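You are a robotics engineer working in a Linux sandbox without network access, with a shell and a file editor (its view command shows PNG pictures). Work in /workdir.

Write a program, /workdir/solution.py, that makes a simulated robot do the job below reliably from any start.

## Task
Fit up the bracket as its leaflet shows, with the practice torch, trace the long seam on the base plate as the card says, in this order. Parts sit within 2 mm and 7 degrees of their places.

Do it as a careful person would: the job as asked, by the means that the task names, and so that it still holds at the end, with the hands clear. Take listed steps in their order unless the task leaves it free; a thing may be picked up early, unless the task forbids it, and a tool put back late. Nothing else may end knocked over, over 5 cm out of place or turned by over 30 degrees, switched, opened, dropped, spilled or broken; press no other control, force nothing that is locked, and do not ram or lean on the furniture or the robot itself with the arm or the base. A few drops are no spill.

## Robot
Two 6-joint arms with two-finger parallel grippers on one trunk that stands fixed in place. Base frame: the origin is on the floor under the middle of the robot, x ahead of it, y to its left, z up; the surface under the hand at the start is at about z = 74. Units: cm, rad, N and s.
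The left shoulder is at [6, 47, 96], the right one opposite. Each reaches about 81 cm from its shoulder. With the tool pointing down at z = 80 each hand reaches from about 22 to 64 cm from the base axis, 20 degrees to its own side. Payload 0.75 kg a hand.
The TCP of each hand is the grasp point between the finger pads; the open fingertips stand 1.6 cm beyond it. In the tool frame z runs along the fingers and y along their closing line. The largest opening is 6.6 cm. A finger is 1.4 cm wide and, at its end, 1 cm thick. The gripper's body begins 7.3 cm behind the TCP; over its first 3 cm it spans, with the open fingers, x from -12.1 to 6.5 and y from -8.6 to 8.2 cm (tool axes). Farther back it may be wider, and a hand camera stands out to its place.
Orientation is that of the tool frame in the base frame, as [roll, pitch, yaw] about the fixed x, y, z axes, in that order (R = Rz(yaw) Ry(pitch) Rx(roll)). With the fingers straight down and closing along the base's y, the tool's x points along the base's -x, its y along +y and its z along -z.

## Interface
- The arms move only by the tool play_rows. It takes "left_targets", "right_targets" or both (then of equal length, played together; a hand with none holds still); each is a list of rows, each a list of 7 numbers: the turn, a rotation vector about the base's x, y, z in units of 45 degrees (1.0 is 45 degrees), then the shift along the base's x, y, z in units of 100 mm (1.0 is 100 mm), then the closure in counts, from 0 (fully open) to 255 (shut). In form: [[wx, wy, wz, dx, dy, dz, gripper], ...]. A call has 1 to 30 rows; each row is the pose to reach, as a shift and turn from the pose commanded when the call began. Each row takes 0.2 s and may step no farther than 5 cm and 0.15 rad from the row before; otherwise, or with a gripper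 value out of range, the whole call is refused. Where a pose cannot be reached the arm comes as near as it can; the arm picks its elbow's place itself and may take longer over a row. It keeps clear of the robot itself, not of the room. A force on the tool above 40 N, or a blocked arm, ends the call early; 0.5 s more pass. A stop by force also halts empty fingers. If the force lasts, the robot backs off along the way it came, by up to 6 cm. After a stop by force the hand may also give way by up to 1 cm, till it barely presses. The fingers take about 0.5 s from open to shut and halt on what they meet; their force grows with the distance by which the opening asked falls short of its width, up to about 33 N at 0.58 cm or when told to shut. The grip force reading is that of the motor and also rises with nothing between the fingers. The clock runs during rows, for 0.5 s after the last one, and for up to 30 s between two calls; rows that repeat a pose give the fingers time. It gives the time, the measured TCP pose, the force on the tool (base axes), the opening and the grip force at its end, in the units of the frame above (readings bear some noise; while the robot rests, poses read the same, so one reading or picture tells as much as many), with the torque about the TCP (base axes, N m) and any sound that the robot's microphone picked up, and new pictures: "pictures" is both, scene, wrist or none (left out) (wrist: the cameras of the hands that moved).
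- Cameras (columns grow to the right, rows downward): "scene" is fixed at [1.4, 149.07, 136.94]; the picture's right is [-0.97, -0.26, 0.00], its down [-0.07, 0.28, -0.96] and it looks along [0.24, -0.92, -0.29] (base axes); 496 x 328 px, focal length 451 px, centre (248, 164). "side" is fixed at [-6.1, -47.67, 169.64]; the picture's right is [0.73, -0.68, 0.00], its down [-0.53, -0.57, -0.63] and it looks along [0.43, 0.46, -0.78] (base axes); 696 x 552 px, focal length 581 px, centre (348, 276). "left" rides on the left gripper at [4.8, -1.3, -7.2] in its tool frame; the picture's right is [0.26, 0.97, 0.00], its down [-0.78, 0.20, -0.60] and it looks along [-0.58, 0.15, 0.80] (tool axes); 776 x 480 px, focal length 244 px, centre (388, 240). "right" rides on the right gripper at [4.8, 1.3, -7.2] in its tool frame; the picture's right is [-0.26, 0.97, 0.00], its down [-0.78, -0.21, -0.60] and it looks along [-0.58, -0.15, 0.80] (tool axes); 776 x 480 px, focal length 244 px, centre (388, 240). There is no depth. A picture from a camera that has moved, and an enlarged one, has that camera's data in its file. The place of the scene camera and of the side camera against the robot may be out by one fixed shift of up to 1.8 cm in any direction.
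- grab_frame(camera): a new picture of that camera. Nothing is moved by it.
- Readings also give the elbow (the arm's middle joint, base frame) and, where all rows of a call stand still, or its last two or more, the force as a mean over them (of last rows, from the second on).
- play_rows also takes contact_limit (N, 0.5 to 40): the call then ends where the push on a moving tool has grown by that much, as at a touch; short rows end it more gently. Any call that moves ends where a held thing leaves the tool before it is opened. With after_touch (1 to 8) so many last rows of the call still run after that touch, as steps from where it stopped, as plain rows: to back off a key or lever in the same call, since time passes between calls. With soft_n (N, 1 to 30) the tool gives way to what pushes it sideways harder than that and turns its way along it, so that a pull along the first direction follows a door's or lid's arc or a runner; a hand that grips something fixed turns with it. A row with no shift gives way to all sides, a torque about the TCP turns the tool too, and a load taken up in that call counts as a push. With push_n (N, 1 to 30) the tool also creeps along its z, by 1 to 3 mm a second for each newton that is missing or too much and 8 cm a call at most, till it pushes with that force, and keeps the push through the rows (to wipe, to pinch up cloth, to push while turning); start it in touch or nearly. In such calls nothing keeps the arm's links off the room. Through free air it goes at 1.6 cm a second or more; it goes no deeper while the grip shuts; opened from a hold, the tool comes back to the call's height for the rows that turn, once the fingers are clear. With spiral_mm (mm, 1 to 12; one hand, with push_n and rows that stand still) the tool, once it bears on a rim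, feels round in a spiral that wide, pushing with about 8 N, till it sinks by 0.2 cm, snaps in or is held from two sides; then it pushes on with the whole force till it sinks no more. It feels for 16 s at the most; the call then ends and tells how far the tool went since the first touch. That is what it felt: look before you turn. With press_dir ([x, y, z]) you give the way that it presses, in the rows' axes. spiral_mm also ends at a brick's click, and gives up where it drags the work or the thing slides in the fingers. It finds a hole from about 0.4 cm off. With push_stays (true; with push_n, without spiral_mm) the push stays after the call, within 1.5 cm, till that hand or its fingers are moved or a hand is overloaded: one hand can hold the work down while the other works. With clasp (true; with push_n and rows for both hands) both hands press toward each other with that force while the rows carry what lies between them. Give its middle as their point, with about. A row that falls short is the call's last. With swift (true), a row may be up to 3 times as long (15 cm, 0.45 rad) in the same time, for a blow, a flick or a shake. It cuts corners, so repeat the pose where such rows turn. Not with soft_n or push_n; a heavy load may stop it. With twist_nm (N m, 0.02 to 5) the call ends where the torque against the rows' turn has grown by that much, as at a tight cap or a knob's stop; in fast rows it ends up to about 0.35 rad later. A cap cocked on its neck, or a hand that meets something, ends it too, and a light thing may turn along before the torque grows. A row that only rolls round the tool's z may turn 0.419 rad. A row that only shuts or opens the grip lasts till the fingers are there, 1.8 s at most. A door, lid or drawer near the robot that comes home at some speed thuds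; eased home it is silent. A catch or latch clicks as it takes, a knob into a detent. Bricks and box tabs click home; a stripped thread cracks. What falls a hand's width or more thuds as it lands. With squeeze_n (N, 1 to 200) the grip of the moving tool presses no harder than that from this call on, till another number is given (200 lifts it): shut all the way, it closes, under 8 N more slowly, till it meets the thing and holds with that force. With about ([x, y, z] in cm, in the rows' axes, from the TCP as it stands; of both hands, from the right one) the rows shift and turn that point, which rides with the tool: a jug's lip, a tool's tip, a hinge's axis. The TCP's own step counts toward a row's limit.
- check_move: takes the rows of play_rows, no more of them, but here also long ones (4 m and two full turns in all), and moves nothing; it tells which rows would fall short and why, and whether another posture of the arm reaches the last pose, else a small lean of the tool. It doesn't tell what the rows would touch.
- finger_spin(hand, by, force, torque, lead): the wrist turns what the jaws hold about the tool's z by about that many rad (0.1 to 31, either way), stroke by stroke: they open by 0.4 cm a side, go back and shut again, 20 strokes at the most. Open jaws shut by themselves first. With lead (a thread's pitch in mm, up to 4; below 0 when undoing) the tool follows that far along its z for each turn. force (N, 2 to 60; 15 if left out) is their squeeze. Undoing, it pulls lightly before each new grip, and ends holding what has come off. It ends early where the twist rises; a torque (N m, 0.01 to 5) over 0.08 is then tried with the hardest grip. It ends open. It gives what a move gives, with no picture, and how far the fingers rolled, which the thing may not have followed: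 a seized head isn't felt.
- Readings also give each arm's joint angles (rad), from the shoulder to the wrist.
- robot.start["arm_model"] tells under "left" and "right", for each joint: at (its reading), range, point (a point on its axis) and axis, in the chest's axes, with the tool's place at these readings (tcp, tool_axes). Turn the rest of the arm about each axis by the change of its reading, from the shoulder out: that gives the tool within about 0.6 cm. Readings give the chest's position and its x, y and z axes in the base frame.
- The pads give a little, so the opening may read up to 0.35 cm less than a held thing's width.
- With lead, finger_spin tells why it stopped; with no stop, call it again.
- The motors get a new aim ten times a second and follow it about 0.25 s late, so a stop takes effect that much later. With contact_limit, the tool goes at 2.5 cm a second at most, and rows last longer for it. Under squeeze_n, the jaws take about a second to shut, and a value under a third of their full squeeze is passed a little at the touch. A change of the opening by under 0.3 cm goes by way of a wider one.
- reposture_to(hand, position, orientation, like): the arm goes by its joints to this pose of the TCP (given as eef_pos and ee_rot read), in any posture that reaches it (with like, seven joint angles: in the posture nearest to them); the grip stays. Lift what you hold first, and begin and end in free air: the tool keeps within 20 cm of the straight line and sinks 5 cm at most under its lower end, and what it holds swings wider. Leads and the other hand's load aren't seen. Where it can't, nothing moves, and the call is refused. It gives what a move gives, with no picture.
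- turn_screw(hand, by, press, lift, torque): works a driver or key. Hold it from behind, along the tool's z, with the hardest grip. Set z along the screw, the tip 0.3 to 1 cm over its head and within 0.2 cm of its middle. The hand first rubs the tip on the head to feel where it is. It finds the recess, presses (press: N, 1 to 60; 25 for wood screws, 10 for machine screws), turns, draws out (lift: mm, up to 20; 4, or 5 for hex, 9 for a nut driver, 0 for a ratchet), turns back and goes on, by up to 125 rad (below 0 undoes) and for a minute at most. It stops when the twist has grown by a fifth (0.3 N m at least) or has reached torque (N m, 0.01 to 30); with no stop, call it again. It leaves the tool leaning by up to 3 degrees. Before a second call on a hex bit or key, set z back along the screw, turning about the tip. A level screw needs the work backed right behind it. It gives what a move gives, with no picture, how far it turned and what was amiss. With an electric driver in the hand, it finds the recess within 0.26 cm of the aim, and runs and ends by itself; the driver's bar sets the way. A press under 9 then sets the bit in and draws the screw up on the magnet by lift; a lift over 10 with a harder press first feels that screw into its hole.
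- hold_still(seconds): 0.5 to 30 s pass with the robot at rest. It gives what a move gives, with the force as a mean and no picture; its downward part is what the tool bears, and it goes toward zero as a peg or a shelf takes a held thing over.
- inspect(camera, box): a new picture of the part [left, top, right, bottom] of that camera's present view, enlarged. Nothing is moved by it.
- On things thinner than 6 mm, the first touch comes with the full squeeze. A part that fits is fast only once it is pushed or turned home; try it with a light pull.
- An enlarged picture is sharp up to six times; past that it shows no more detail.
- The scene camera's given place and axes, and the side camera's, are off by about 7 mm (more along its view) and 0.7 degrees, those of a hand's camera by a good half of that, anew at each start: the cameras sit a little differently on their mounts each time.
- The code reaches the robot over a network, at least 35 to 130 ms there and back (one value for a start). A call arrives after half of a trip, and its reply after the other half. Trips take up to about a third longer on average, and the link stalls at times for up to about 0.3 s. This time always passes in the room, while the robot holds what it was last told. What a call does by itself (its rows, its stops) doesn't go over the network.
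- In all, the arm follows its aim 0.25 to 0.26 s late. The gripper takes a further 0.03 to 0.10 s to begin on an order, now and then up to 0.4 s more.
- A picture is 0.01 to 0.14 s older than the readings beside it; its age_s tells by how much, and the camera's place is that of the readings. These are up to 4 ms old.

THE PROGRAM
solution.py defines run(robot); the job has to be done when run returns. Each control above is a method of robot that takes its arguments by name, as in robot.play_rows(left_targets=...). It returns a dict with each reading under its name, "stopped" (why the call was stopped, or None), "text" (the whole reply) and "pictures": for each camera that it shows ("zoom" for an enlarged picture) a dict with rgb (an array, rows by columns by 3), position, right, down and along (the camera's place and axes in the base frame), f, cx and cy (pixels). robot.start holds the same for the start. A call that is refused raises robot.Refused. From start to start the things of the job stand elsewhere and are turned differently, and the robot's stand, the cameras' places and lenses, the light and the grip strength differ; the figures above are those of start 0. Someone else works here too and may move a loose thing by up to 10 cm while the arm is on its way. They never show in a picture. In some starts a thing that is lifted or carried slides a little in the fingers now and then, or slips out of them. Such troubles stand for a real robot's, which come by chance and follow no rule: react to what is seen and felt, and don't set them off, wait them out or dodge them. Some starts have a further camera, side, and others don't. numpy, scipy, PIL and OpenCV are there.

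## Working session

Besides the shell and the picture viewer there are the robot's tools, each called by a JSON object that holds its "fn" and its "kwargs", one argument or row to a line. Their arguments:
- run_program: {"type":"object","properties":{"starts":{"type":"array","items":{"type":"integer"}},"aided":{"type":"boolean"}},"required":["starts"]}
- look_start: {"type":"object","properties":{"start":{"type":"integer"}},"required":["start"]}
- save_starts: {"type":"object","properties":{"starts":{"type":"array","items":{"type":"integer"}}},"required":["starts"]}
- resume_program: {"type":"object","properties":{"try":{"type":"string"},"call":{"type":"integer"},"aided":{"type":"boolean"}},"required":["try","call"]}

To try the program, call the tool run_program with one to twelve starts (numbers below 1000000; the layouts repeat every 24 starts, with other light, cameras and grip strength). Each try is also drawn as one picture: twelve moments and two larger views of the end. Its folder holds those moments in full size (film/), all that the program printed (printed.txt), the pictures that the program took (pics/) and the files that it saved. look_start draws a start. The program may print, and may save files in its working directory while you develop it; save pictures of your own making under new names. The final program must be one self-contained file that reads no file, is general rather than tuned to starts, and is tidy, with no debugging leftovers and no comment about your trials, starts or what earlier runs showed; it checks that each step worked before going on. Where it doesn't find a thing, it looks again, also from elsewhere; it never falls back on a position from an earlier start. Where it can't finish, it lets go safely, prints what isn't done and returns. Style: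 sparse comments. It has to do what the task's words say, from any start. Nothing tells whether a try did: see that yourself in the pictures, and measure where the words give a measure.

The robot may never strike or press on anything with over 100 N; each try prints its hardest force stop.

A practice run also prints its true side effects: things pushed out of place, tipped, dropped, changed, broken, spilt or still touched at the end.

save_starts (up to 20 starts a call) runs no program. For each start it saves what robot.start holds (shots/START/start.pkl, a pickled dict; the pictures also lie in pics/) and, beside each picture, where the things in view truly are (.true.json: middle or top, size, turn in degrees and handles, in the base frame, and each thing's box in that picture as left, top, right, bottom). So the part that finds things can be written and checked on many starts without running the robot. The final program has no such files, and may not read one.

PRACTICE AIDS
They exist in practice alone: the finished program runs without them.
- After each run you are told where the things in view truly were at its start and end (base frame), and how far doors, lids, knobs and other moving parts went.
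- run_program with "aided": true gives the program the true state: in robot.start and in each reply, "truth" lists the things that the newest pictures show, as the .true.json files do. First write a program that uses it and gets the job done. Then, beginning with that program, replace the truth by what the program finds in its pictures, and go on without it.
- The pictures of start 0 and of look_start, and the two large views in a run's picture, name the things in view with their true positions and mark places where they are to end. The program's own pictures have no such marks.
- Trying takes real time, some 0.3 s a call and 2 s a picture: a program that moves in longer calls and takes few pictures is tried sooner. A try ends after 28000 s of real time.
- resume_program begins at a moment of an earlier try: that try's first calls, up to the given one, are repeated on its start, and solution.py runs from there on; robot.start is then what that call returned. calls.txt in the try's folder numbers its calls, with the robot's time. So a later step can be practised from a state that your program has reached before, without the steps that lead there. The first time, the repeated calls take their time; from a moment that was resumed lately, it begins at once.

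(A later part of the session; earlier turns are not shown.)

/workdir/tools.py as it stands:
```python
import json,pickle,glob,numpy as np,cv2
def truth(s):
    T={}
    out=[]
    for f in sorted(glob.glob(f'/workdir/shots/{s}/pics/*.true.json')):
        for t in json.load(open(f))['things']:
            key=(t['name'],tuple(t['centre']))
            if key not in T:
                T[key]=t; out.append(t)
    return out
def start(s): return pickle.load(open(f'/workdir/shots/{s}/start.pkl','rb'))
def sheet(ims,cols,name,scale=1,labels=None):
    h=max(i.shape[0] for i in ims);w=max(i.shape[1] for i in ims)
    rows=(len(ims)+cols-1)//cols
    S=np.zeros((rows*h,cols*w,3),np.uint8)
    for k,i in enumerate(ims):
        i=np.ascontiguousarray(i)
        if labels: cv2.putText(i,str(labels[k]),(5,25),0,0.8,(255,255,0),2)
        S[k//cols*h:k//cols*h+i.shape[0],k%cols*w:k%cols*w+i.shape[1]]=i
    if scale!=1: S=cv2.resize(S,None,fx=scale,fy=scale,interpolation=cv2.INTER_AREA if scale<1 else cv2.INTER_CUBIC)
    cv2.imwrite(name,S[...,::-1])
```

View /tmp/a.png

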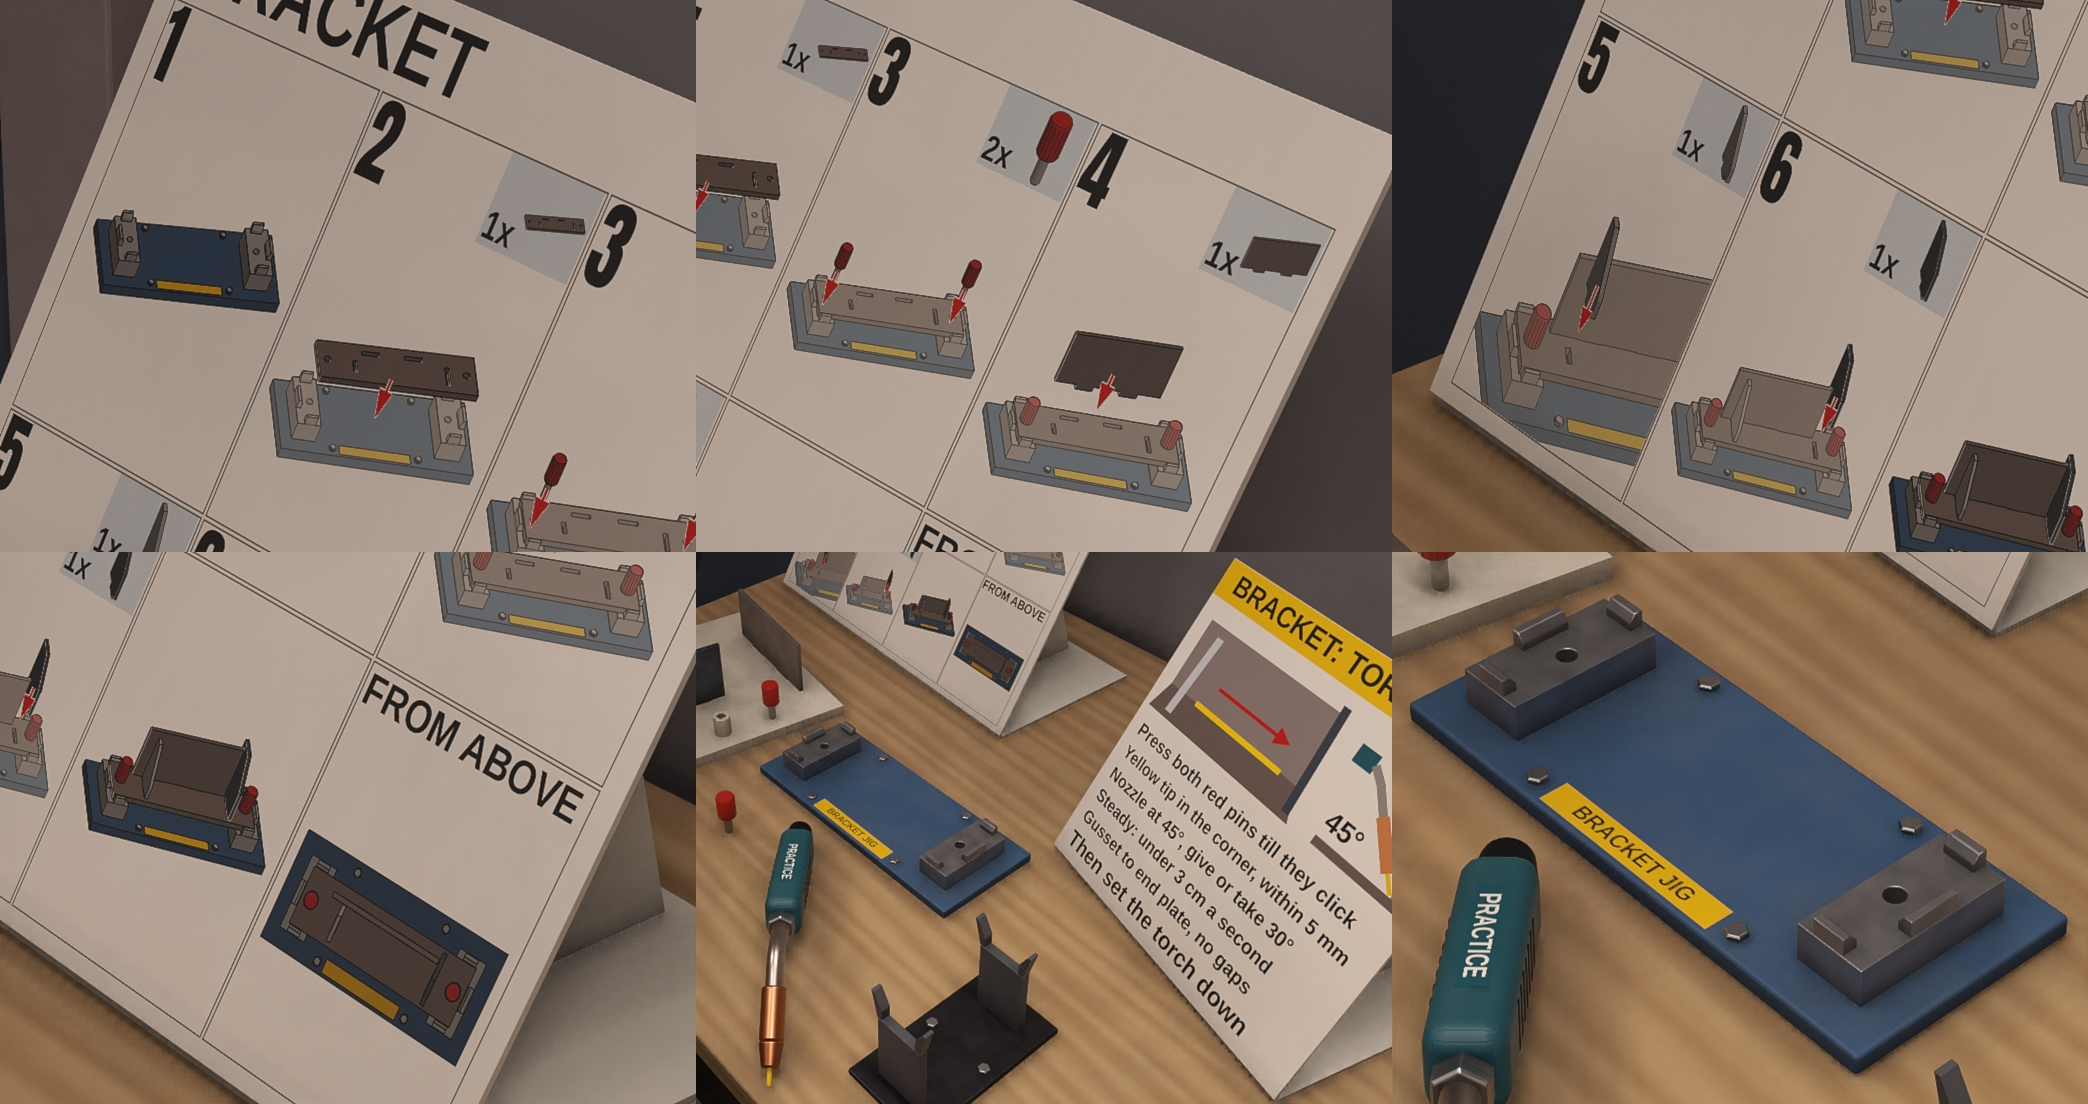

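View /tmp/b.png

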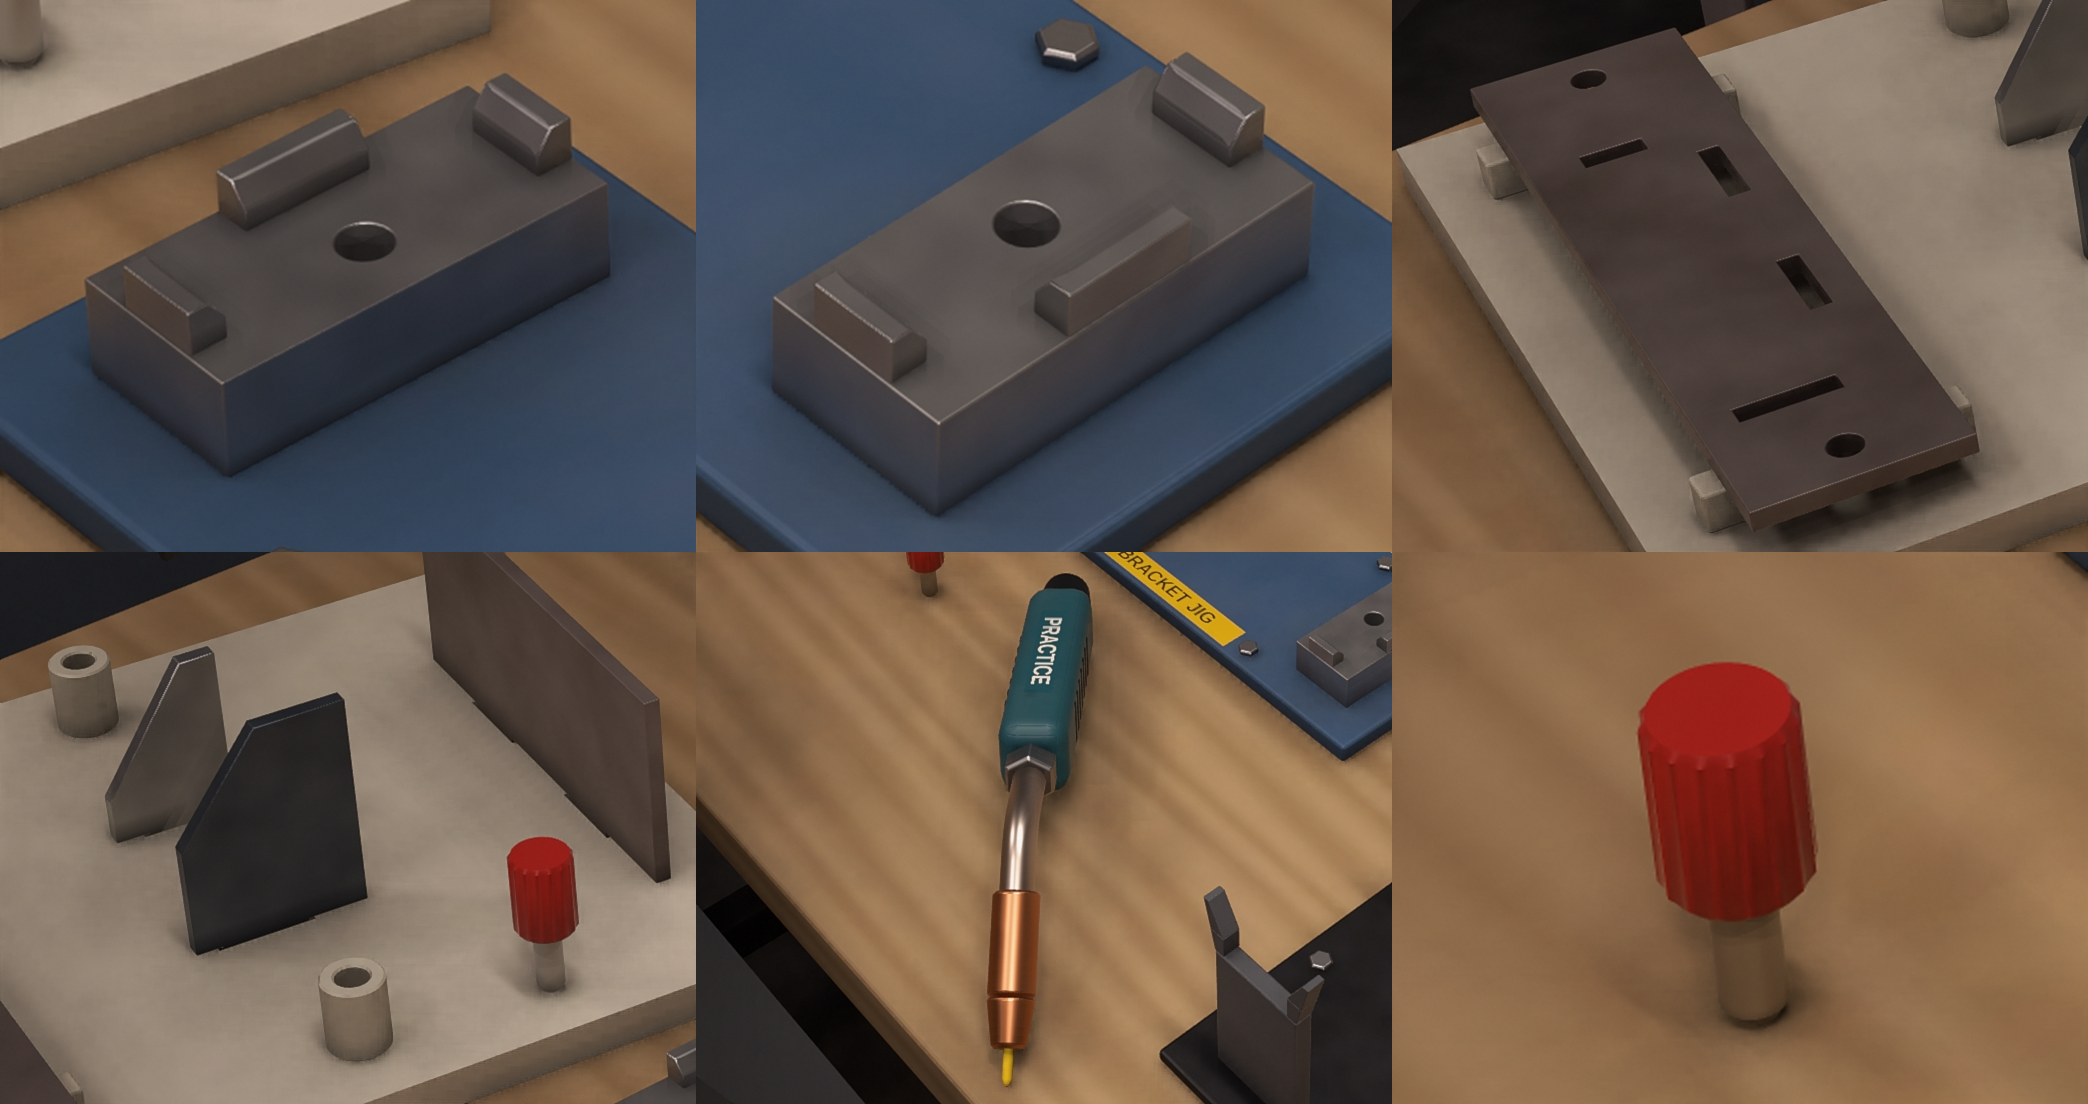

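```bash
cd /workdir
python3 -c "
from tools import *
from scipy.spatial.transform import Rotation as Ro
def ortho(p,z,x0=15,x1=85,y0=-60,y1=55,k=4):
    X,Y=np.meshgrid(np.arange(x1,x0,-1/k),np.arange(y1,y0,-1/k),indexing='ij')
    P=np.stack([X,Y,np.full_like(X,z)],-1)-p['position']
    d=P@p['along'];u=P@p['right']/d*p['f']+p['cx'];v=P@p['down']/d*p['f']+p['cy']
    return cv2.remap(p['rgb'],u.astype('f4'),v.astype('f4'),1),X,Y
for s in range(24):
    st=start(s)
    best=None;M=0
    for c in ('side','scene'):
        o,X,Y=ortho(st['pictures'][c],75)
        o=o.astype(float);m=(o[...,2]>1.3*o[...,0]+5)&(o[...,2]>1.15*o[...,1])&(X<68)&(X>30)&(Y<25)&(Y>-45)
        M=M|m
    m=cv2.morphologyEx(M.astype('u1'),cv2.MORPH_CLOSE,np.ones((13,13)))
    n,l,stt,_=cv2.connectedComponentsWithStats(m);k=1+np.argmax(stt[1:,4])
    r=cv2.minAreaRect(np.stack([X[l==k],Y[l==k]],1).astype('f4'))
    c=np.array(r[0])
    T={t['name']:t for t in truth(s)}
    d=lambda p,sg:np.hypot(p[0]-6,p[1]-47*sg)
    cam=[]
    for h in ('left','right'):
        R=Ro.from_euler('xyz',st[h+'_ee_rot']).as_matrix();p=st['pictures'][h]
        cam.append((np.round(R.T@(p['position']-st[h+'_eef_pos']),1).tolist(),p['f'],p['rgb'].shape[:2]))
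    w=T['web plate']['centre'];g=T['small gusset']['centre'] if 'small gusset' in T else w
    print(s,'jig',c.round(0),np.round(r[1]),round(r[2]),'dL %.0f dR %.0f'%(d(c,1),d(c,-1)),'web dL %.0f dR %.0f'%(d(w,1),d(w,-1)),'gus %.0f %.0f'%(d(g,1),d(g,-1)),cam[0],cam[1][:2],st['pictures']['scene']['position'].round(),st['pictures']['scene']['f'])
"
```

```text
0 jig [ 51. -17.] [35. 11.] 90 dL 78 dR 54 web dL 57 dR 79 gus 46 76 ([4.9, -1.3, -7.4], 244.0, (480, 776)) ([4.8, 1.3, -7.2], 244.0) [  1. 149. 137.] 450.6
1 jig [ 55. -20.] [13. 29.] 0 dL 84 dR 56 web dL 71 dR 78 gus 61 73 ([4.9, -1.3, -7.4], 244.0, (480, 776)) ([4.8, 1.2, -7.2], 244.0) [ 23. 107. 111.] 450.6
2 jig [53. -9.] [27. 13.] 90 dL 73 dR 60 web dL 54 dR 85 gus 43 83 ([4.8, -1.2, -7.4], 244.0, (480, 776)) ([4.9, 1.3, -7.2], 244.0) [ -3. 112. 117.] 450.6
3 jig [45. -0.] [10. 19.] 2 dL 61 dR 61 web dL 55 dR 90 gus 44 85 ([4.8, -1.3, -7.4], 244.0, (480, 776)) ([4.8, 1.3, -7.2], 244.0) [  35. -131.  114.] 450.6
4 jig [ 51. -22.] [13. 25.] 0 dL 82 dR 52 web dL 63 dR 71 gus 54 65 ([4.8, -1.2, -7.4], 244.0, (480, 776)) ([4.9, 1.3, -7.2], 244.0) [-10. -99. 122.] 417.6
5 jig [ 53. -16.] [29. 12.] 90 dL 78 dR 56 web dL 61 dR 79 gus 50 76 ([4.8, -1.2, -7.4], 244.0, (480, 776)) ([4.8, 1.3, -7.2], 244.0) [ 22. -87. 128.] 445.7
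6 jig [ 52. -19.] [12. 28.] 0 dL 81 dR 54 web dL 65 dR 77 gus 54 74 ([4.8, -1.3, -7.4], 244.0, (480, 776)) ([4.8, 1.3, -7.2], 244.0) [ 12.  99. 131.] 450.6
7 jig [ 52. -13.] [28. 11.] 90 dL 76 dR 57 web dL 58 dR 78 gus 48 76 ([4.9, -1.2, -7.4], 244.0, (480, 776)) ([4.9, 1.3, -7.2], 244.0) [ 11. -94. 108.] 450.6
8 jig [ 50. -16.] [10. 28.] 1 dL 77 dR 54 web dL 61 dR 77 gus 51 74 ([4.8, -1.3, -7.4], 244.0, (480, 776)) ([4.8, 1.3, -7.2], 244.0) [ 20.  74. 112.] 450.6
9 jig [ 57. -17.] [13. 33.] 7 dL 82 dR 59 web dL 65 dR 82 gus 55 78 ([4.8, -1.3, -7.4], 244.0, (480, 776)) ([4.9, 1.3, -7.2], 244.0) [ 15. -91. 116.] 435.7
10 jig [ 52. -18.] [11. 27.] 0 dL 79 dR 55 web dL 62 dR 75 gus 52 72 ([4.9, -1.3, -7.4], 244.0, (480, 776)) ([4.9, 1.3, -7.3], 244.0) [  7. 111. 110.] 450.6
11 jig [ 49. -19.] [ 9. 19.] 1 dL 79 dR 51 web dL 66 dR 77 gus 55 74 ([4.8, -1.3, -7.4], 244.0, (480, 776)) ([4.8, 1.3, -7.3], 244.0) [ -33. -150.  160.] 450.6
12 jig [ 54. -21.] [26. 14.] 89 dL 83 dR 54 web dL 60 dR 73 gus 50 69 ([4.8, -1.3, -7.4], 244.0, (480, 776)) ([4.9, 1.3, -7.2], 244.0) [  9. -96. 118.] 450.6
13 jig [ 51. -19.] [29. 13.] 89 dL 80 dR 53 web dL 59 dR 75 gus 48 73 ([4.8, -1.3, -7.3], 244.0, (480, 776)) ([4.5, 1.2, -6.8], 244.0) [-35. -55. 133.] 427.3
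14 jig [57. -4.] [26. 11.] 90 dL 72 dR 67 web dL 56 dR 91 gus 45 88 ([4.8, -1.3, -7.4], 244.0, (480, 776)) ([4.8, 1.3, -7.2], 244.0) [ -50. -132.  148.] 450.6
15 jig [50. -9.] [27. 12.] 90 dL 71 dR 58 web dL 56 dR 84 gus 46 81 ([4.8, -1.3, -7.4], 244.0, (480, 776)) ([4.8, 1.3, -7.2], 244.0) [-42. -46. 122.] 447.2
16 jig [ 57. -24.] [27. 11.] 90 dL 88 dR 56 web dL 68 dR 78 gus 58 72 ([4.8, -1.2, -7.4], 244.0, (480, 776)) ([4.9, 1.3, -7.3], 244.0) [ 68.  59. 128.] 364.4
17 jig [ 47. -15.] [11. 30.] 0 dL 74 dR 52 web dL 55 dR 77 gus 44 74 ([4.8, -1.3, -7.4], 244.0, (480, 776)) ([4.9, 1.3, -7.2], 244.0) [ 20.  80. 115.] 450.6
18 jig [56.  6.] [11. 26.] 0 dL 65 dR 73 web dL 62 dR 101 gus 52 99 ([4.9, -1.3, -7.4], 244.0, (480, 776)) ([4.8, 1.2, -7.3], 244.0) [ 12. -75. 121.] 450.6
19 jig [ 52. -13.] [29. 12.] 90 dL 76 dR 57 web dL 63 dR 82 gus 53 77 ([4.9, -1.3, -7.4], 244.0, (480, 776)) ([4.9, 1.2, -7.3], 244.0) [-11. -88. 121.] 450.6
20 jig [ 58. -21.] [31. 13.] 90 dL 85 dR 58 web dL 68 dR 73 gus 57 70 ([4.9, -1.3, -7.4], 244.0, (480, 776)) ([4.9, 1.3, -7.2], 244.0) [ -10. -115.  151.] 450.6
21 jig [ 47. -18.] [31. 15.] 89 dL 77 dR 50 web dL 63 dR 76 gus 53 72 ([4.8, -1.3, -7.4], 244.0, (480, 776)) ([4.9, 1.3, -7.3], 244.0) [ -3. 103. 121.] 450.6
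22 jig [ 52. -19.] [28. 11.] 90 dL 81 dR 54 web dL 60 dR 74 gus 50 72 ([4.8, -1.2, -7.3], 244.0, (480, 776)) ([4.9, 1.3, -7.3], 244.0) [ 18.  70. 115.] 415.2
23 jig [ 52. -20.] [31. 13.] 90 dL 82 dR 53 web dL 60 dR 75 gus 49 72 ([4.8, -1.3, -7.4], 244.0, (480, 776)) ([4.9, 1.3, -7.2], 244.0) [   1. -135.  117.] 450.6
```

```bash
cd /workdir; cat > solution.py <<'EOF'
import numpy as np, cv2, pickle
from scipy.spatial.transform import Rotation as Ro
def run(robot):
    def show(r,tag):
        print('---',tag); print('\n'.join(l for l in r['text'].split('\n') if not l.startswith(('left','chest'))))
    r=robot.play_rows(right_targets=[[0,0,0,0,0,0,0]]); show(r,'still'); print(list(r))
    r=robot.check_move(right_targets=[[0,0,0,1,0,0,0],[0,0,0,4,0,0,0]]); show(r,'check'); print(list(r))
    r=robot.reposture_to(hand='right',position=[40,-12,92],orientation=[np.pi,0,np.pi]); show(r,'repost')
    def brief(r,tag): print(tag,r['clock'],r['right_eef_pos'],r['right_ee_rot'],r['right_contact_force'],r['right_joint angles'],r['right_width'],r['stopped'])
    r=robot.hold_still(seconds=2); brief(r,'hold')
    for ax in range(3):
        for d in (0.1,0.1,0.1,0.1,0.1,-0.1,-0.1,-0.1,-0.1,-0.1,-0.1,-0.1,-0.1):
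            row=[0.]*7; row[3+ax]=d/10
            r=robot.play_rows(right_targets=[row]); brief(r,f'ax{ax} {d}')
    r=robot.play_rows(right_targets=[[0,0,0,0,0,-0.2*(k+1),255] for k in range(12)],contact_limit=5,pictures='wrist'); show(r,'touch')
    r=robot.play_rows(right_targets=[[0,0,0,0,0,0,255]]*3); brief(r,'after')
    r=robot.play_rows(right_targets=[[0,0,0,0,0,0,255]],push_n=8); show(r,'push')
    r=robot.play_rows(right_targets=[[0,0,0,0,0,0,255]]*3,push_n=10,spiral_mm=4); show(r,'spiral')
    r=robot.play_rows(right_targets=[[0,0,0,0,0,0.2*(k+1),255] for k in range(5)],pictures='both'); brief(r,'up'); print(list(r['pictures']))
EOF
```

```text
(no output)
```

{"fn": "run_program", "kwargs": {
  "starts": [4]
}}

```text
start 4: the program crashed; ended at 1 s after 3 calls; force stops 0; side effects: none; picture: runs/004_start4/film.png
truly, at the start (base frame, cm): base plate middle [32.5, 2.2, 76.7], turned -82.0 degrees; web plate middle [53.8, 5.3, 77.9], turned -82.0 degrees; small gusset middle [43.0, 7.0, 77.5], turned 8.0 degrees; end plate middle [44.3, 0.7, 78.2], turned 8.0 degrees; red lock pin middle [50.7, -18.6, 77.2], turned 140.0 degrees; red lock pin middle [42.4, -25.3, 76.2], turned 131.0 degrees; practice torch middle [46.8, -39.9, 75.5], turned -88.0 degrees; cream parts board middle [41.9, 3.6, 75.7], turned -82.0 degrees; leaflet middle [73.2, -3.4, 87.3], turned -89.0 degrees; torch run card middle [71.2, -53.4, 87.3], turned -90.0 degrees
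truly, at the end (base frame, cm): base plate middle [32.5, 2.2, 76.7], turned -82.0 degrees; web plate middle [53.8, 5.3, 77.9], turned -82.0 degrees; small gusset middle [43.0, 7.0, 77.5], turned 8.0 degrees; end plate middle [44.3, 0.7, 78.2], turned 8.0 degrees; red lock pin middle [50.7, -18.6, 77.2], turned 140.0 degrees; red lock pin middle [42.4, -25.3, 76.2], turned 131.0 degrees; practice torch middle [46.8, -39.9, 75.5], turned -88.0 degrees; cream parts board middle [41.9, 3.6, 75.7], turned -82.0 degrees; leaflet middle [73.2, -3.4, 87.3], turned -89.0 degrees; torch run card middle [71.2, -53.4, 87.3], turned -90.0 degrees
--- still
clock: 0.9
right_eef_pos: [42.66, -38.73, 109.11]
right_ee_rot: [-3.14, -0.008, 3.141]
right_contact_force: [-0.1, 0.4, -0.8]
right_mean force: [-0.81, 0.33, -0.66]
right_ft_torque: [0.0, -0.08, 0.01]
right_width: 6.6
right_grasp_force: 0.0
right_joint angles: [0.222, 0.068, 0.0, 1.384, 0.0, 1.7, 0.222]
right_elbow: [13.66, -45.21, 125.62]
right joints allow a turn about the tool's z of: [2.793, -3.142]
['stopped', 'text', 'clock', 'left_eef_pos', 'left_ee_rot', 'left_contact_force', 'left_mean force', 'left_ft_torque', 'left_width', 'left_grasp_force', 'left_joint angles', 'left_elbow', 'right_eef_pos', 'right_ee_rot', 'right_contact_force', 'right_mean force', 'right_ft_torque', 'right_width', 'right_grasp_force', 'right_joint angles', 'right_elbow', "right joints allow a turn about the tool's z of", 'chest position', 'chest axes', 'pictures']
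--- check
right hand would fall short: row 2 (row 2: the arm is stretched; short by 26.6 cm and 0.0 rad; no clear posture reaches the last pose from here)
['stopped', 'text', 'right hand would fall short', 'pictures']
Traceback (most recent call last):
  File "solution.py", line 8, in run
    r=robot.reposture_to(hand='right',position=[40,-12,92],orientation=[np.pi,0,np.pi]); show(r,'repost')
Refused: it found no way there; nothing moved
```

```bash
cd /workdir; python3 - <<'EOF'
s=open('solution.py').read()
s=s.replace("""    r=robot.reposture_to(hand='right',position=[40,-12,92],orientation=[np.pi,0,np.pi]); show(r,'repost')
""","""    robot.play_rows(left_targets=[[0,0,0,0,0.3*(k+1),0,0] for k in range(10)],right_targets=[[0,0,0,-0.05*(k+1),0.25*(k+1),0,0] for k in range(10)])
    r=robot.reposture_to(hand='right',position=[38,-16,92],orientation=[np.pi,0,np.pi]); show(r,'repost')
""")
open('solution.py','w').write(s)
EOF
```

```text
(no output)
```

{"fn": "run_program", "kwargs": {
  "starts": [4]
}}

```text
start 4: the program ran to its end; ended at 60 s after 49 calls; force stops 0; side effects: none; picture: runs/005_start4/film.png
truly, at the start (base frame, cm): base plate middle [32.5, 2.2, 76.7], turned -82.0 degrees; web plate middle [53.8, 5.3, 77.9], turned -82.0 degrees; small gusset middle [43.0, 7.0, 77.5], turned 8.0 degrees; end plate middle [44.3, 0.7, 78.2], turned 8.0 degrees; red lock pin middle [50.7, -18.6, 77.2], turned 140.0 degrees; red lock pin middle [42.4, -25.3, 76.2], turned 131.0 degrees; practice torch middle [46.8, -39.9, 75.5], turned -88.0 degrees; cream parts board middle [41.9, 3.6, 75.7], turned -82.0 degrees; leaflet middle [73.2, -3.4, 87.3], turned -89.0 degrees; torch run card middle [71.2, -53.4, 87.3], turned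 -90.0 degrees
truly, at the end (base frame, cm): base plate middle [32.5, 2.2, 76.7], turned -82.0 degrees; web plate middle [53.8, 5.3, 77.9], turned -82.0 degrees; small gusset middle [43.0, 7.0, 77.5], turned 8.0 degrees; end plate middle [44.3, 0.7, 78.2], turned 8.0 degrees; red lock pin middle [50.7, -18.6, 77.2], turned 140.0 degrees; red lock pin middle [42.4, -25.3, 76.2], turned 131.0 degrees; practice torch middle [46.8, -39.9, 75.5], turned -88.0 degrees; cream parts board middle [41.9, 3.6, 75.7], turned -82.0 degrees; leaflet middle [73.2, -3.4, 87.3], turned -89.0 degrees
 -0.1 33.4 [37.46, -16.46, 90.79] [-3.112, -0.023, -3.138] [1.1, 1.5, -0.4] [0.773, 0.379, 0.0, 1.564, -0.005, 1.236, 0.77] 6.6 None
ax2 -0.1 34.1 [37.48, -16.44, 90.79] [-3.113, -0.021, -3.138] [3.2, 2.0, 0.9] [0.773, 0.379, 0.0, 1.564, -0.005, 1.232, 0.77] 6.6 None
ax2 -0.1 34.9 [37.51, -16.42, 90.78] [-3.115, -0.019, -3.138] [3.1, 1.4, -0.4] [0.773, 0.379, 0.0, 1.566, -0.005, 1.23, 0.77] 6.6 None
ax2 -0.1 35.7 [37.56, -16.38, 90.72] [-3.117, -0.018, -3.138] [3.3, 2.1, 0.8] [0.773, 0.379, 0.0, 1.567, -0.005, 1.225, 0.77] 6.6 None
ax2 -0.1 36.4 [37.57, -16.38, 90.71] [-3.119, -0.018, -3.138] [2.0, 2.3, 1.0] [0.773, 0.379, 0.0, 1.567, -0.005, 1.225, 0.77] 6.6 None
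ax2 -0.1 37.2 [37.6, -16.35, 90.7] [-3.121, -0.015, -3.138] [3.1, 2.8, 1.5] [0.773, 0.379, 0.0, 1.569, -0.005, 1.222, 0.77] 6.6 None
--- touch
clock: 44.7
right_eef_pos: [37.61, -16.4, 75.4]
right_ee_rot: [-3.136, -0.005, -3.136]
right_contact_force: [0.5, -1.0, 3.6]
right_ft_torque: [0.04, -0.12, 0.0]
right_width: 0.01
right_grasp_force: 25.5
right_joint angles: [0.77, 0.644, 0.0, 1.705, 0.0, 0.801, 0.764]
right_elbow: [22.02, -30.98, 116.65]
right joints allow a turn about the tool's z of: [2.269, -3.84]
stopped in row 9 (right hand): the force on the tool changed by as much as was asked; the commanded pose now lies on the row's line, as far along as the tool got
after 45.9 [37.58, -16.41, 75.41] [-3.137, -0.007, -3.136] [0.3, 0.5, -0.2] [0.77, 0.644, 0.0, 1.703, 0.002, 0.803, 0.763] 0.01 None
--- push
clock: 46.6
right_eef_pos: [37.6, -16.4, 75.42]
right_ee_rot: [-3.137, -0.007, -3.136]
right_contact_force: [-1.7, -2.1, 0.0]
right_ft_torque: [-0.07, 0.02, 0.04]
right_width: 0.01
right_grasp_force: 25.8
right_joint angles: [0.77, 0.644, 0.0, 1.703, 0.002, 0.803, 0.763]
right_elbow: [22.02, -30.98, 116.65]
right joints allow a turn about the tool's z of: [2.269, -3.84]
--- spiral
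clock: 58.8
right_eef_pos: [36.81, -16.86, 75.41]
right_ee_rot: [3.138, 0.025, 3.121]
right_contact_force: [0.7, -13.2, 14.3]
right_mean force: [0.97, -0.84, 9.76]
right_ft_torque: [-0.15, -0.09, 0.04]
right_width: 0.01
right_grasp_force: 25.9
right_joint angles: [0.782, 0.611, 0.0, 1.773, -0.021, 0.74, 0.817]
right_elbow: [21.84, -31.34, 117.19]
right joints allow a turn about the tool's z of: [2.094, -3.84]
the right tool went since the first touch: [-0.83, -0.53, 0.0]
up 60.4 [35.38, -16.31, 82.81] [-3.114, -0.017, 3.131] [-0.8, -0.1, -1.6] [0.81, 0.463, 0.0, 1.728, -0.007, 0.984, 0.822] 0.01 None
['scene', 'right']
```

```bash
cd /workdir; sed -n 15,66p runs/005_start4/printed.txt | cut -c1-150 | grep -v -e elbow -e torque
```

```text
right hand would fall short: row 2 (row 2: the arm is stretched; short by 26.6 cm and 0.0 rad; no clear posture reaches the last pose from here)
['stopped', 'text', 'right hand would fall short', 'pictures']
--- repost
clock: 4.9
right_eef_pos: [37.85, -15.94, 91.29]
right_ee_rot: [-3.124, -0.011, -3.138]
right_contact_force: [1.6, 2.0, 0.8]
right_width: 6.6
right_grasp_force: 0.1
right_joint angles: [0.775, 0.382, 0.0, 1.541, -0.005, 1.239, 0.771]
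hold 7.5 [37.78, -16.03, 91.18] [-3.122, -0.012, -3.138] [1.4, 1.3, 0.9] [0.775, 0.382, 0.0, 1.545, -0.005, 1.237, 0.771] 6.6 None
ax0 0.1 8.2 [37.8, -16.06, 91.17] [-3.122, -0.012, -3.138] [0.8, 1.7, 0.9] [0.773, 0.382, 0.0, 1.545, -0.005, 1.237, 0.77] 6.6 None
ax0 0.1 9.0 [37.82, -16.08, 91.17] [-3.122, -0.012, -3.138] [-0.8, -0.1, 0.3] [0.773, 0.382, 0.0, 1.545, -0.005, 1.237, 0.77] 6.6 None
ax0 0.1 9.8 [37.91, -16.16, 91.18] [-3.122, -0.012, -3.138] [-2.1, -2.2, -0.1] [0.77, 0.382, 0.0, 1.545, -0.005, 1.237, 0.768] 6.6 None
ax0 0.1 10.5 [37.99, -16.25, 91.19] [-3.122, -0.012, -3.138] [-1.7, -1.1, 0.9] [0.768, 0.382, 0.0, 1.545, -0.005, 1.237, 0.764] 6.6 None
ax0 0.1 11.3 [38.04, -16.21, 91.24] [-3.124, -0.011, -3.138] [-2.6, -3.3, 0.5] [0.768, 0.382, 0.0, 1.543, -0.005, 1.237, 0.764] 6.6 None
ax0 -0.1 12.0 [38.12, -16.2, 91.24] [-3.124, -0.011, -3.138] [-2.8, -3.3, -1.3] [0.766, 0.382, 0.0, 1.541, -0.005, 1.237, 0.764] 6.6 None
ax0 -0.1 12.8 [38.13, -16.19, 91.25] [-3.124, -0.011, -3.138] [-1.4, -1.5, 0.3] [0.766, 0.382, 0.0, 1.541, -0.005, 1.237, 0.764] 6.6 None
ax0 -0.1 13.6 [38.13, -16.19, 91.25] [-3.124, -0.011, -3.138] [1.0, 0.7, 0.7] [0.766, 0.382, 0.0, 1.541, -0.005, 1.237, 0.764] 6.6 None
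ax0 -0.1 14.3 [38.13, -16.2, 91.24] [-3.124, -0.011, -3.138] [1.5, 1.0, 0.2] [0.766, 0.382, 0.0, 1.541, -0.005, 1.237, 0.764] 6.6 None
ax0 -0.1 15.1 [38.08, -16.18, 91.21] [-3.124, -0.011, -3.138] [2.7, 1.7, 0.7] [0.768, 0.382, 0.0, 1.543, -0.005, 1.237, 0.766] 6.6 None
ax0 -0.1 15.8 [37.99, -16.21, 91.16] [-3.122, -0.012, -3.138] [2.0, 1.8, 1.3] [0.768, 0.382, 0.0, 1.545, -0.005, 1.237, 0.766] 6.6 None
ax0 -0.1 16.6 [37.81, -16.17, 91.02] [-3.121, -0.014, -3.138] [2.9, 1.5, 0.9] [0.771, 0.382, 0.0, 1.55, -0.005, 1.234, 0.77] 6.6 None
ax0 -0.1 17.4 [37.69, -16.2, 90.93] [-3.119, -0.016, -3.138] [3.1, 2.3, 0.7] [0.773, 0.382, 0.0, 1.553, -0.005, 1.234, 0.77] 6.6 None
ax1 0.1 18.1 [37.65, -16.16, 90.91] [-3.119, -0.016, -3.138] [0.9, 1.3, 0.0] [0.775, 0.382, 0.0, 1.553, -0.005, 1.234, 0.773] 6.6 None
ax1 0.1 18.9 [37.56, -16.07, 90.91] [-3.119, -0.016, -3.138] [0.1, -1.0, -0.2] [0.777, 0.382, 0.0, 1.553, -0.005, 1.234, 0.775] 6.6 None
ax1 0.1 19.6 [37.56, -16.05, 90.92] [-3.119, -0.016, -3.138] [-0.1, 0.4, -1.1] [0.777, 0.382, 0.0, 1.553, -0.005, 1.234, 0.775] 6.6 None
ax1 0.1 20.4 [37.48, -16.0, 90.94] [-3.119, -0.016, -3.138] [-1.1, -1.3, -0.6] [0.78, 0.382, 0.0, 1.553, -0.005, 1.234, 0.778] 6.6 None
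ax1 0.1 21.2 [37.45, -15.96, 90.95] [-3.119, -0.016, -3.138] [-2.1, -1.7, -0.7] [0.78, 0.382, 0.0, 1.553, -0.005, 1.234, 0.778] 6.6 None
ax1 -0.1 21.9 [37.48, -15.93, 90.98] [-3.119, -0.016, -3.138] [-1.1, -0.8, 0.1] [0.78, 0.382, 0.0, 1.552, -0.005, 1.234, 0.778] 6.6 None
ax1 -0.1 22.7 [37.48, -15.92, 90.98] [-3.121, -0.016, -3.138] [-0.3, -1.6, -1.0] [0.782, 0.382, 0.0, 1.552, -0.005, 1.234, 0.778] 6.6 None
ax1 -0.1 23.5 [37.49, -15.92, 90.99] [-3.121, -0.014, -3.138] [-0.2, 0.0, 0.2] [0.782, 0.382, 0.0, 1.552, -0.005, 1.234, 0.778] 6.6 None
ax1 -0.1 24.2 [37.5, -15.94, 90.99] [-3.121, -0.014, -3.138] [0.7, 2.0, -0.1] [0.78, 0.382, 0.0, 1.552, -0.005, 1.234, 0.778] 6.6 None
ax1 -0.1 25.0 [37.51, -16.0, 90.96] [-3.119, -0.016, -3.138] [3.0, 2.6, 0.2] [0.78, 0.382, 0.0, 1.553, -0.005, 1.234, 0.777] 6.6 None
ax1 -0.1 25.8 [37.49, -16.08, 90.88] [-3.119, -0.016, -3.138] [2.5, 3.3, 1.2] [0.778, 0.382, 0.0, 1.557, -0.005, 1.23, 0.775] 6.6 None
ax1 -0.1 26.5 [37.49, -16.17, 90.79] [-3.117, -0.017, -3.138] [2.5, 3.8, -0.3] [0.777, 0.382, 0.0, 1.56, -0.005, 1.23, 0.773] 6.6 None
ax1 -0.1 27.3 [37.48, -16.27, 90.73] [-3.116, -0.019, -3.138] [2.9, 3.6, 0.6] [0.775, 0.382, 0.0, 1.562, -0.005, 1.23, 0.773] 6.6 None
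ax2 0.1 28.0 [37.5, -16.31, 90.72] [-3.116, -0.019, -3.138] [2.7, 2.2, -0.5] [0.775, 0.38, 0.0, 1.564, -0.005, 1.23, 0.771] 6.6 None
ax2 0.1 28.8 [37.5, -16.35, 90.71] [-3.116, -0.019, -3.138] [1.8, 1.7, -1.1] [0.773, 0.38, 0.0, 1.564, -0.005, 1.23, 0.77] 6.6 None
ax2 0.1 29.6 [37.48, -16.37, 90.71] [-3.116, -0.021, -3.138] [1.8, 2.0, -2.1] [0.773, 0.38, 0.0, 1.564, -0.005, 1.23, 0.77] 6.6 None
ax2 0.1 30.3 [37.46, -16.43, 90.74] [-3.114, -0.023, -3.138] [0.8, 1.9, -1.1] [0.773, 0.38, 0.0, 1.564, -0.005, 1.234, 0.77] 6.6 None
ax2 0.1 31.1 [37.43, -16.48, 90.75] [-3.11, -0.025, -3.138] [-0.3, 0.6, -1.6] [0.773, 0.38, 0.0, 1.564, -0.005, 1.237, 0.77] 6.6 None
ax2 -0.1 31.9 [37.43, -16.48, 90.77] [-3.11, -0.025, -3.138] [0.6, 0.7, -1.5] [0.773, 0.38, 0.0, 1.564, -0.005, 1.237, 0.77] 6.6 None
ax2 -0.1 32.6 [37.43, -16.48, 90.78] [-3.11, -0.025, -3.138] [2.1, 1.2, -0.2] [0.773, 0.379, 0.0, 1.564, -0.005, 1.237, 0.77] 6.6 None
ax2 -0.1 33.4 [37.46, -16.46, 90.79] [-3.112, -0.023, -3.138] [1.1, 1.5, -0.4] [0.773, 0.379, 0.0, 1.564, -0.005, 1.236, 0.77] 6.6 None
ax2 -0.1 34.1 [37.48, -16.44, 90.79] [-3.113, -0.021, -3.138] [3.2, 2.0, 0.9] [0.773, 0.379, 0.0, 1.564, -0.005, 1.232, 0.77] 6.6 None
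ax2 -0.1 34.9 [37.51, -16.42, 90.78] [-3.115, -0.019, -3.138] [3.1, 1.4, -0.4] [0.773, 0.379, 0.0, 1.566, -0.005, 1.23, 0.77] 6.6 None
ax2 -0.1 35.7 [37.56, -16.38, 90.72] [-3.117, -0.018, -3.138] [3.3, 2.1, 0.8] [0.773, 0.379, 0.0, 1.567, -0.005, 1.225, 0.77] 6.6 None
ax2 -0.1 36.4 [37.57, -16.38, 90.71] [-3.119, -0.018, -3.138] [2.0, 2.3, 1.0] [0.773, 0.379, 0.0, 1.567, -0.005, 1.225, 0.77] 6.6 None
ax2 -0.1 37.2 [37.6, -16.35, 90.7] [-3.121, -0.015, -3.138] [3.1, 2.8, 1.5] [0.773, 0.379, 0.0, 1.569, -0.005, 1.222, 0.77] 6.6 None
```

```bash
cd /workdir; mkdir -p src; python3 -c "
from tools import *
from scipy.spatial.transform import Rotation as Ro
np.set_printoptions(precision=3,suppress=True,linewidth=160)
# reduce the arm model to zero readings and compare between starts
for h in ('left','right'):
  for s in (0,1,13):
    st=start(s);m=st['arm_model'][h]
    P=np.array(m['point']);A=np.array(m['axis']);t=np.array(m['tcp']);R=np.array(m['tool_axes'])
    Rr=Ro.from_euler('xyz',st[h+'_ee_rot']).as_matrix()
    print(h,s,'axes rows?',np.abs(R.T-Rr).max().round(4),np.abs(R-Rr).max().round(4),t+st['chest position']-st[h+'_eef_pos'])
    R=R.T
    for j in (6,5,4,3,1,0):
        Q=Ro.from_rotvec(-A[j]/np.linalg.norm(A[j])*m['at'][j]).as_matrix()
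        P[j+1:]=(P[j+1:]-P[j])@Q.T+P[j];A[j+1:]=A[j+1:]@Q.T;t=Q@(t-P[j])+P[j];R=Q@R
    print(P[[0,1,3,4,5,6]].ravel(),t);print(A[[0,1,3,4,5,6]].ravel(),R.ravel())
for h in ('left','right'):
  L=[]
  for s in range(24):
    st=start(s);p=st['pictures'][h];R=Ro.from_euler('xyz',st[h+'_ee_rot']).as_matrix()
    L.append(np.r_[R.T@(p['position']-st[h+'_eef_pos']),R.T@p['right'],R.T@p['along']])
  L=np.array(L);print(h,np.median(L,0),L.std(0))
print([start(s)['chest position'] for s in range(6)])
"
```

```text
left 0 axes rows? 0.0008 0.0173 [ 0.03  0.01 -0.01]
[ 6.    47.    -4.81   6.    47.     0.    11.956 46.998 30.    11.958 47.005 50.001 11.954 47.001 59.996 11.947 47.002 70.477] [11.942 46.999 79.978]
[ 0.  0. -1.  0.  1.  0.  0.  1. -0. -0. -0. -1.  0.  1.  0. -0. -0. -1.] [ 1.     0.001 -0.001 -0.001  1.     0.     0.001 -0.     1.   ]
left 1 axes rows? 0.0014 0.0626 [ 0.01 -0.02 -0.02]
[ 6.    47.    -4.81   6.    47.     0.    11.95  47.    30.    11.944 46.999 50.    11.945 46.995 60.005 11.941 47.001 70.481] [11.932 47.002 79.977]
[ 0.  0. -1.  0.  1.  0.  0.  1. -0.  0. -0. -1.  0.  1. -0.  0.  0. -1.] [ 1.     0.001 -0.001 -0.001  1.    -0.     0.001  0.     1.   ]
left 13 axes rows? 0.0007 0.0665 [-0.01 -0.01 -0.02]
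[ 6.    47.    -4.81   6.    47.     0.    11.96  47.    29.996 11.961 47.003 49.988 11.962 47.    59.994 11.964 47.001 70.462] [11.959 47.005 79.968]
[ 0.  0. -1.  0.  1.  0.  0.  1. -0. -0. -0. -1.  0.  1. -0. -0. -0. -1.] [ 1.     0.001 -0.001 -0.001  1.     0.     0.001 -0.     1.   ]
right 0 axes rows? 0.0004 0.018 [ 0.01  0.01 -0.01]
[  6.    -47.     -4.8     6.    -47.     -0.     11.946 -47.001  30.004  11.945 -47.002  50.009  11.95  -46.996  60.012  11.951 -47.001  70.483] [ 11.948 -47.003  79.984]
[ 0.  0.  1.  0.  1.  0.  0.  1. -0.  0.  0.  1.  0.  1.  0.  0. -0.  1.] [ 1.    -0.001 -0.001  0.001  1.    -0.     0.001  0.     1.   ]
right 1 axes rows? 0.0008 0.0167 [ 0.   -0.02 -0.01]
[  6.    -47.     -4.8     6.    -47.      0.     11.95  -46.999  29.995  11.943 -47.     49.996  11.939 -47.     59.997  11.937 -47.     70.478] [ 11.925 -47.005  79.978]
[ 0.  0.  1.  0.  1.  0.  0.  1. -0. -0.  0.  1.  0.  1.  0. -0. -0.  1.] [ 1.    -0.001 -0.001  0.001  1.    -0.     0.001  0.     1.   ]
right 13 axes rows? 0.0011 0.0169 [ 0.   -0.01 -0.02]
[  6.    -47.     -4.8     6.    -47.      0.     11.958 -47.002  29.998  11.953 -47.003  49.993  11.955 -47.005  59.995  11.952 -46.997  70.465] [ 11.95  -47.003  79.966]
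[ 0.  0.  1.  0.  1.  0.  0.  1. -0. -0. -0.  1.  0.  1.  0.  0.  0.  1.] [ 1.    -0.001 -0.001  0.001  1.     0.     0.001 -0.     1.   ]
left [ 4.84  -1.272 -7.373  0.256  0.967  0.    -0.577  0.153  0.802] [0.026 0.029 0.026 0.001 0.    0.001 0.001 0.001 0.001]
right [ 4.853  1.281 -7.241 -0.256  0.967 -0.    -0.577 -0.153  0.803] [0.082 0.035 0.098 0.001 0.    0.001 0.001 0.001 0.001]
[[0.02, 0.0, 96.0], [0.0, -0.0, 95.99], [-0.01, -0.01, 96.02], [0.0, -0.0, 96.01], [-0.01, 0.01, 96.0], [0.01, 0.0, 96.01]]
```

```bash
cd /workdir; cat > src/x_base.py <<'EOF'
import numpy as np, cv2, pickle
from scipy.spatial.transform import Rotation as Ro
def pose(p=(0,0,0),R=None):
    T=np.eye(4);T[:3,3]=p
    if R is not None:T[:3,:3]=R
    return T
def rotv(v): return Ro.from_rotvec(v).as_matrix()
def logR(R): return Ro.from_matrix(R).as_rotvec()
DOWN=np.diag([-1.,1,-1])
def tool(yaw=0,pitch=0,roll=0):
    d=np.radians
    return rotv([0,0,d(yaw)])@rotv([0,-d(pitch),0])@rotv([d(roll),0,0])@DOWN
class X:
    def __init__(s,robot):
        s.r=robot;s.last=robot.start;s.log=[]
        s.cmd={h:s.read(h) for h in ('left','right')};s.g={'left':0,'right':0}
    def read(s,h): return pose(s.last[h+'_eef_pos'],Ro.from_euler('xyz',s.last[h+'_ee_rot']).as_matrix())
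    def go(s,h,p,R,g=None,step=2.5,**kw):
        if g is not None:s.g[h]=g
        while True:
            C=s.cmd[h];d=np.array(p)-C[:3,3];w=logR(R@C[:3,:3].T)
            n=int(max(np.linalg.norm(d)/step,np.linalg.norm(w)/0.12))+1
            m=min(n,27)
            rows=[list(np.r_[w*k/n/(np.pi/4),d*k/n/10,s.g[h]]) for k in range(1,m+1)]
            rows+=[rows[-1]]*3
            s.last=s.r.play_rows(**{h+'_targets':rows},**kw)
            s.cmd[h]=pose(C[:3,3]+d*m/n,rotv(w*m/n)@C[:3,:3])
            if s.last['stopped']: print('stopped',s.last['stopped']);return
            if m==n:return
    def shot(s,cam,tag='',box=None,P=None,z=3):
        if P is not None:
            p=s.full;v=np.array(P)-p['position'];u=np.array([v@p['right'],v@p['down']])/(v@p['along'])*p['f']+[p['cx'],p['cy']]
            H,W=p['rgb'].shape[:2];hw=np.array([W,H])/z/2;u=np.clip(u,hw,[W,H]-hw)
            box=[int(x) for x in np.r_[u-hw,u+hw]]
        r=s.r.inspect(camera=cam,box=box) if box is not None else s.r.grab_frame(camera=cam)
        p=list(r['pictures'].values())[0]
        if box is None:s.full=p
        s.log.append(dict(cam=cam,tag=tag,pic=p,box=box,read={k:v for k,v in s.last.items() if k not in('pictures','text')},cmd=dict(s.cmd)))
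    def save(s): pickle.dump(s.log,open('log.pkl','wb'))
EOF
cat src/x_base.py - > solution.py <<'EOF'
def run(robot):
    x=X(robot)
    J=np.array([52,-19,77]);B=np.array([32.3,12.1,77])
    x.go('left',[30,30,105],tool())
    for p,R in [([44,-19,92],tool()),([42,-12,88],tool(0,0)),([42,-26,88],tool(0,0)),([46,-30,90],tool(50,0)),([44,-10,92],tool(-50,0)),([46,-19,94],tool(0,-15))]:
        x.go('right',p,R);x.shot('right','jig')
        for dy in (-9,9): x.shot('right','jigz',P=J+[0,dy,0],z=4)
    x.go('right',[36,-30,100],tool())
    for g in (0,60,120,180,255):
        x.go('right',[36,-30,100],tool(),g=g);x.shot('right','fing');x.shot('right','fingz',box=[260,140,520,300])
    for p,R in [([27,12,92],tool()),([26,18,88],tool()),([28,7,88],tool()),([34,22,92],tool(-70)),([40,24,90],tool(-90)),([40,12,92],tool())]:
        x.go('left',p,R);x.shot('left','board')
        for P in (B+[0,6,0],B+[0,-6,0],[43,11,78]): x.shot('left','boardz',P=P,z=3)
    x.save()
EOF
```

```text
(no output)
```

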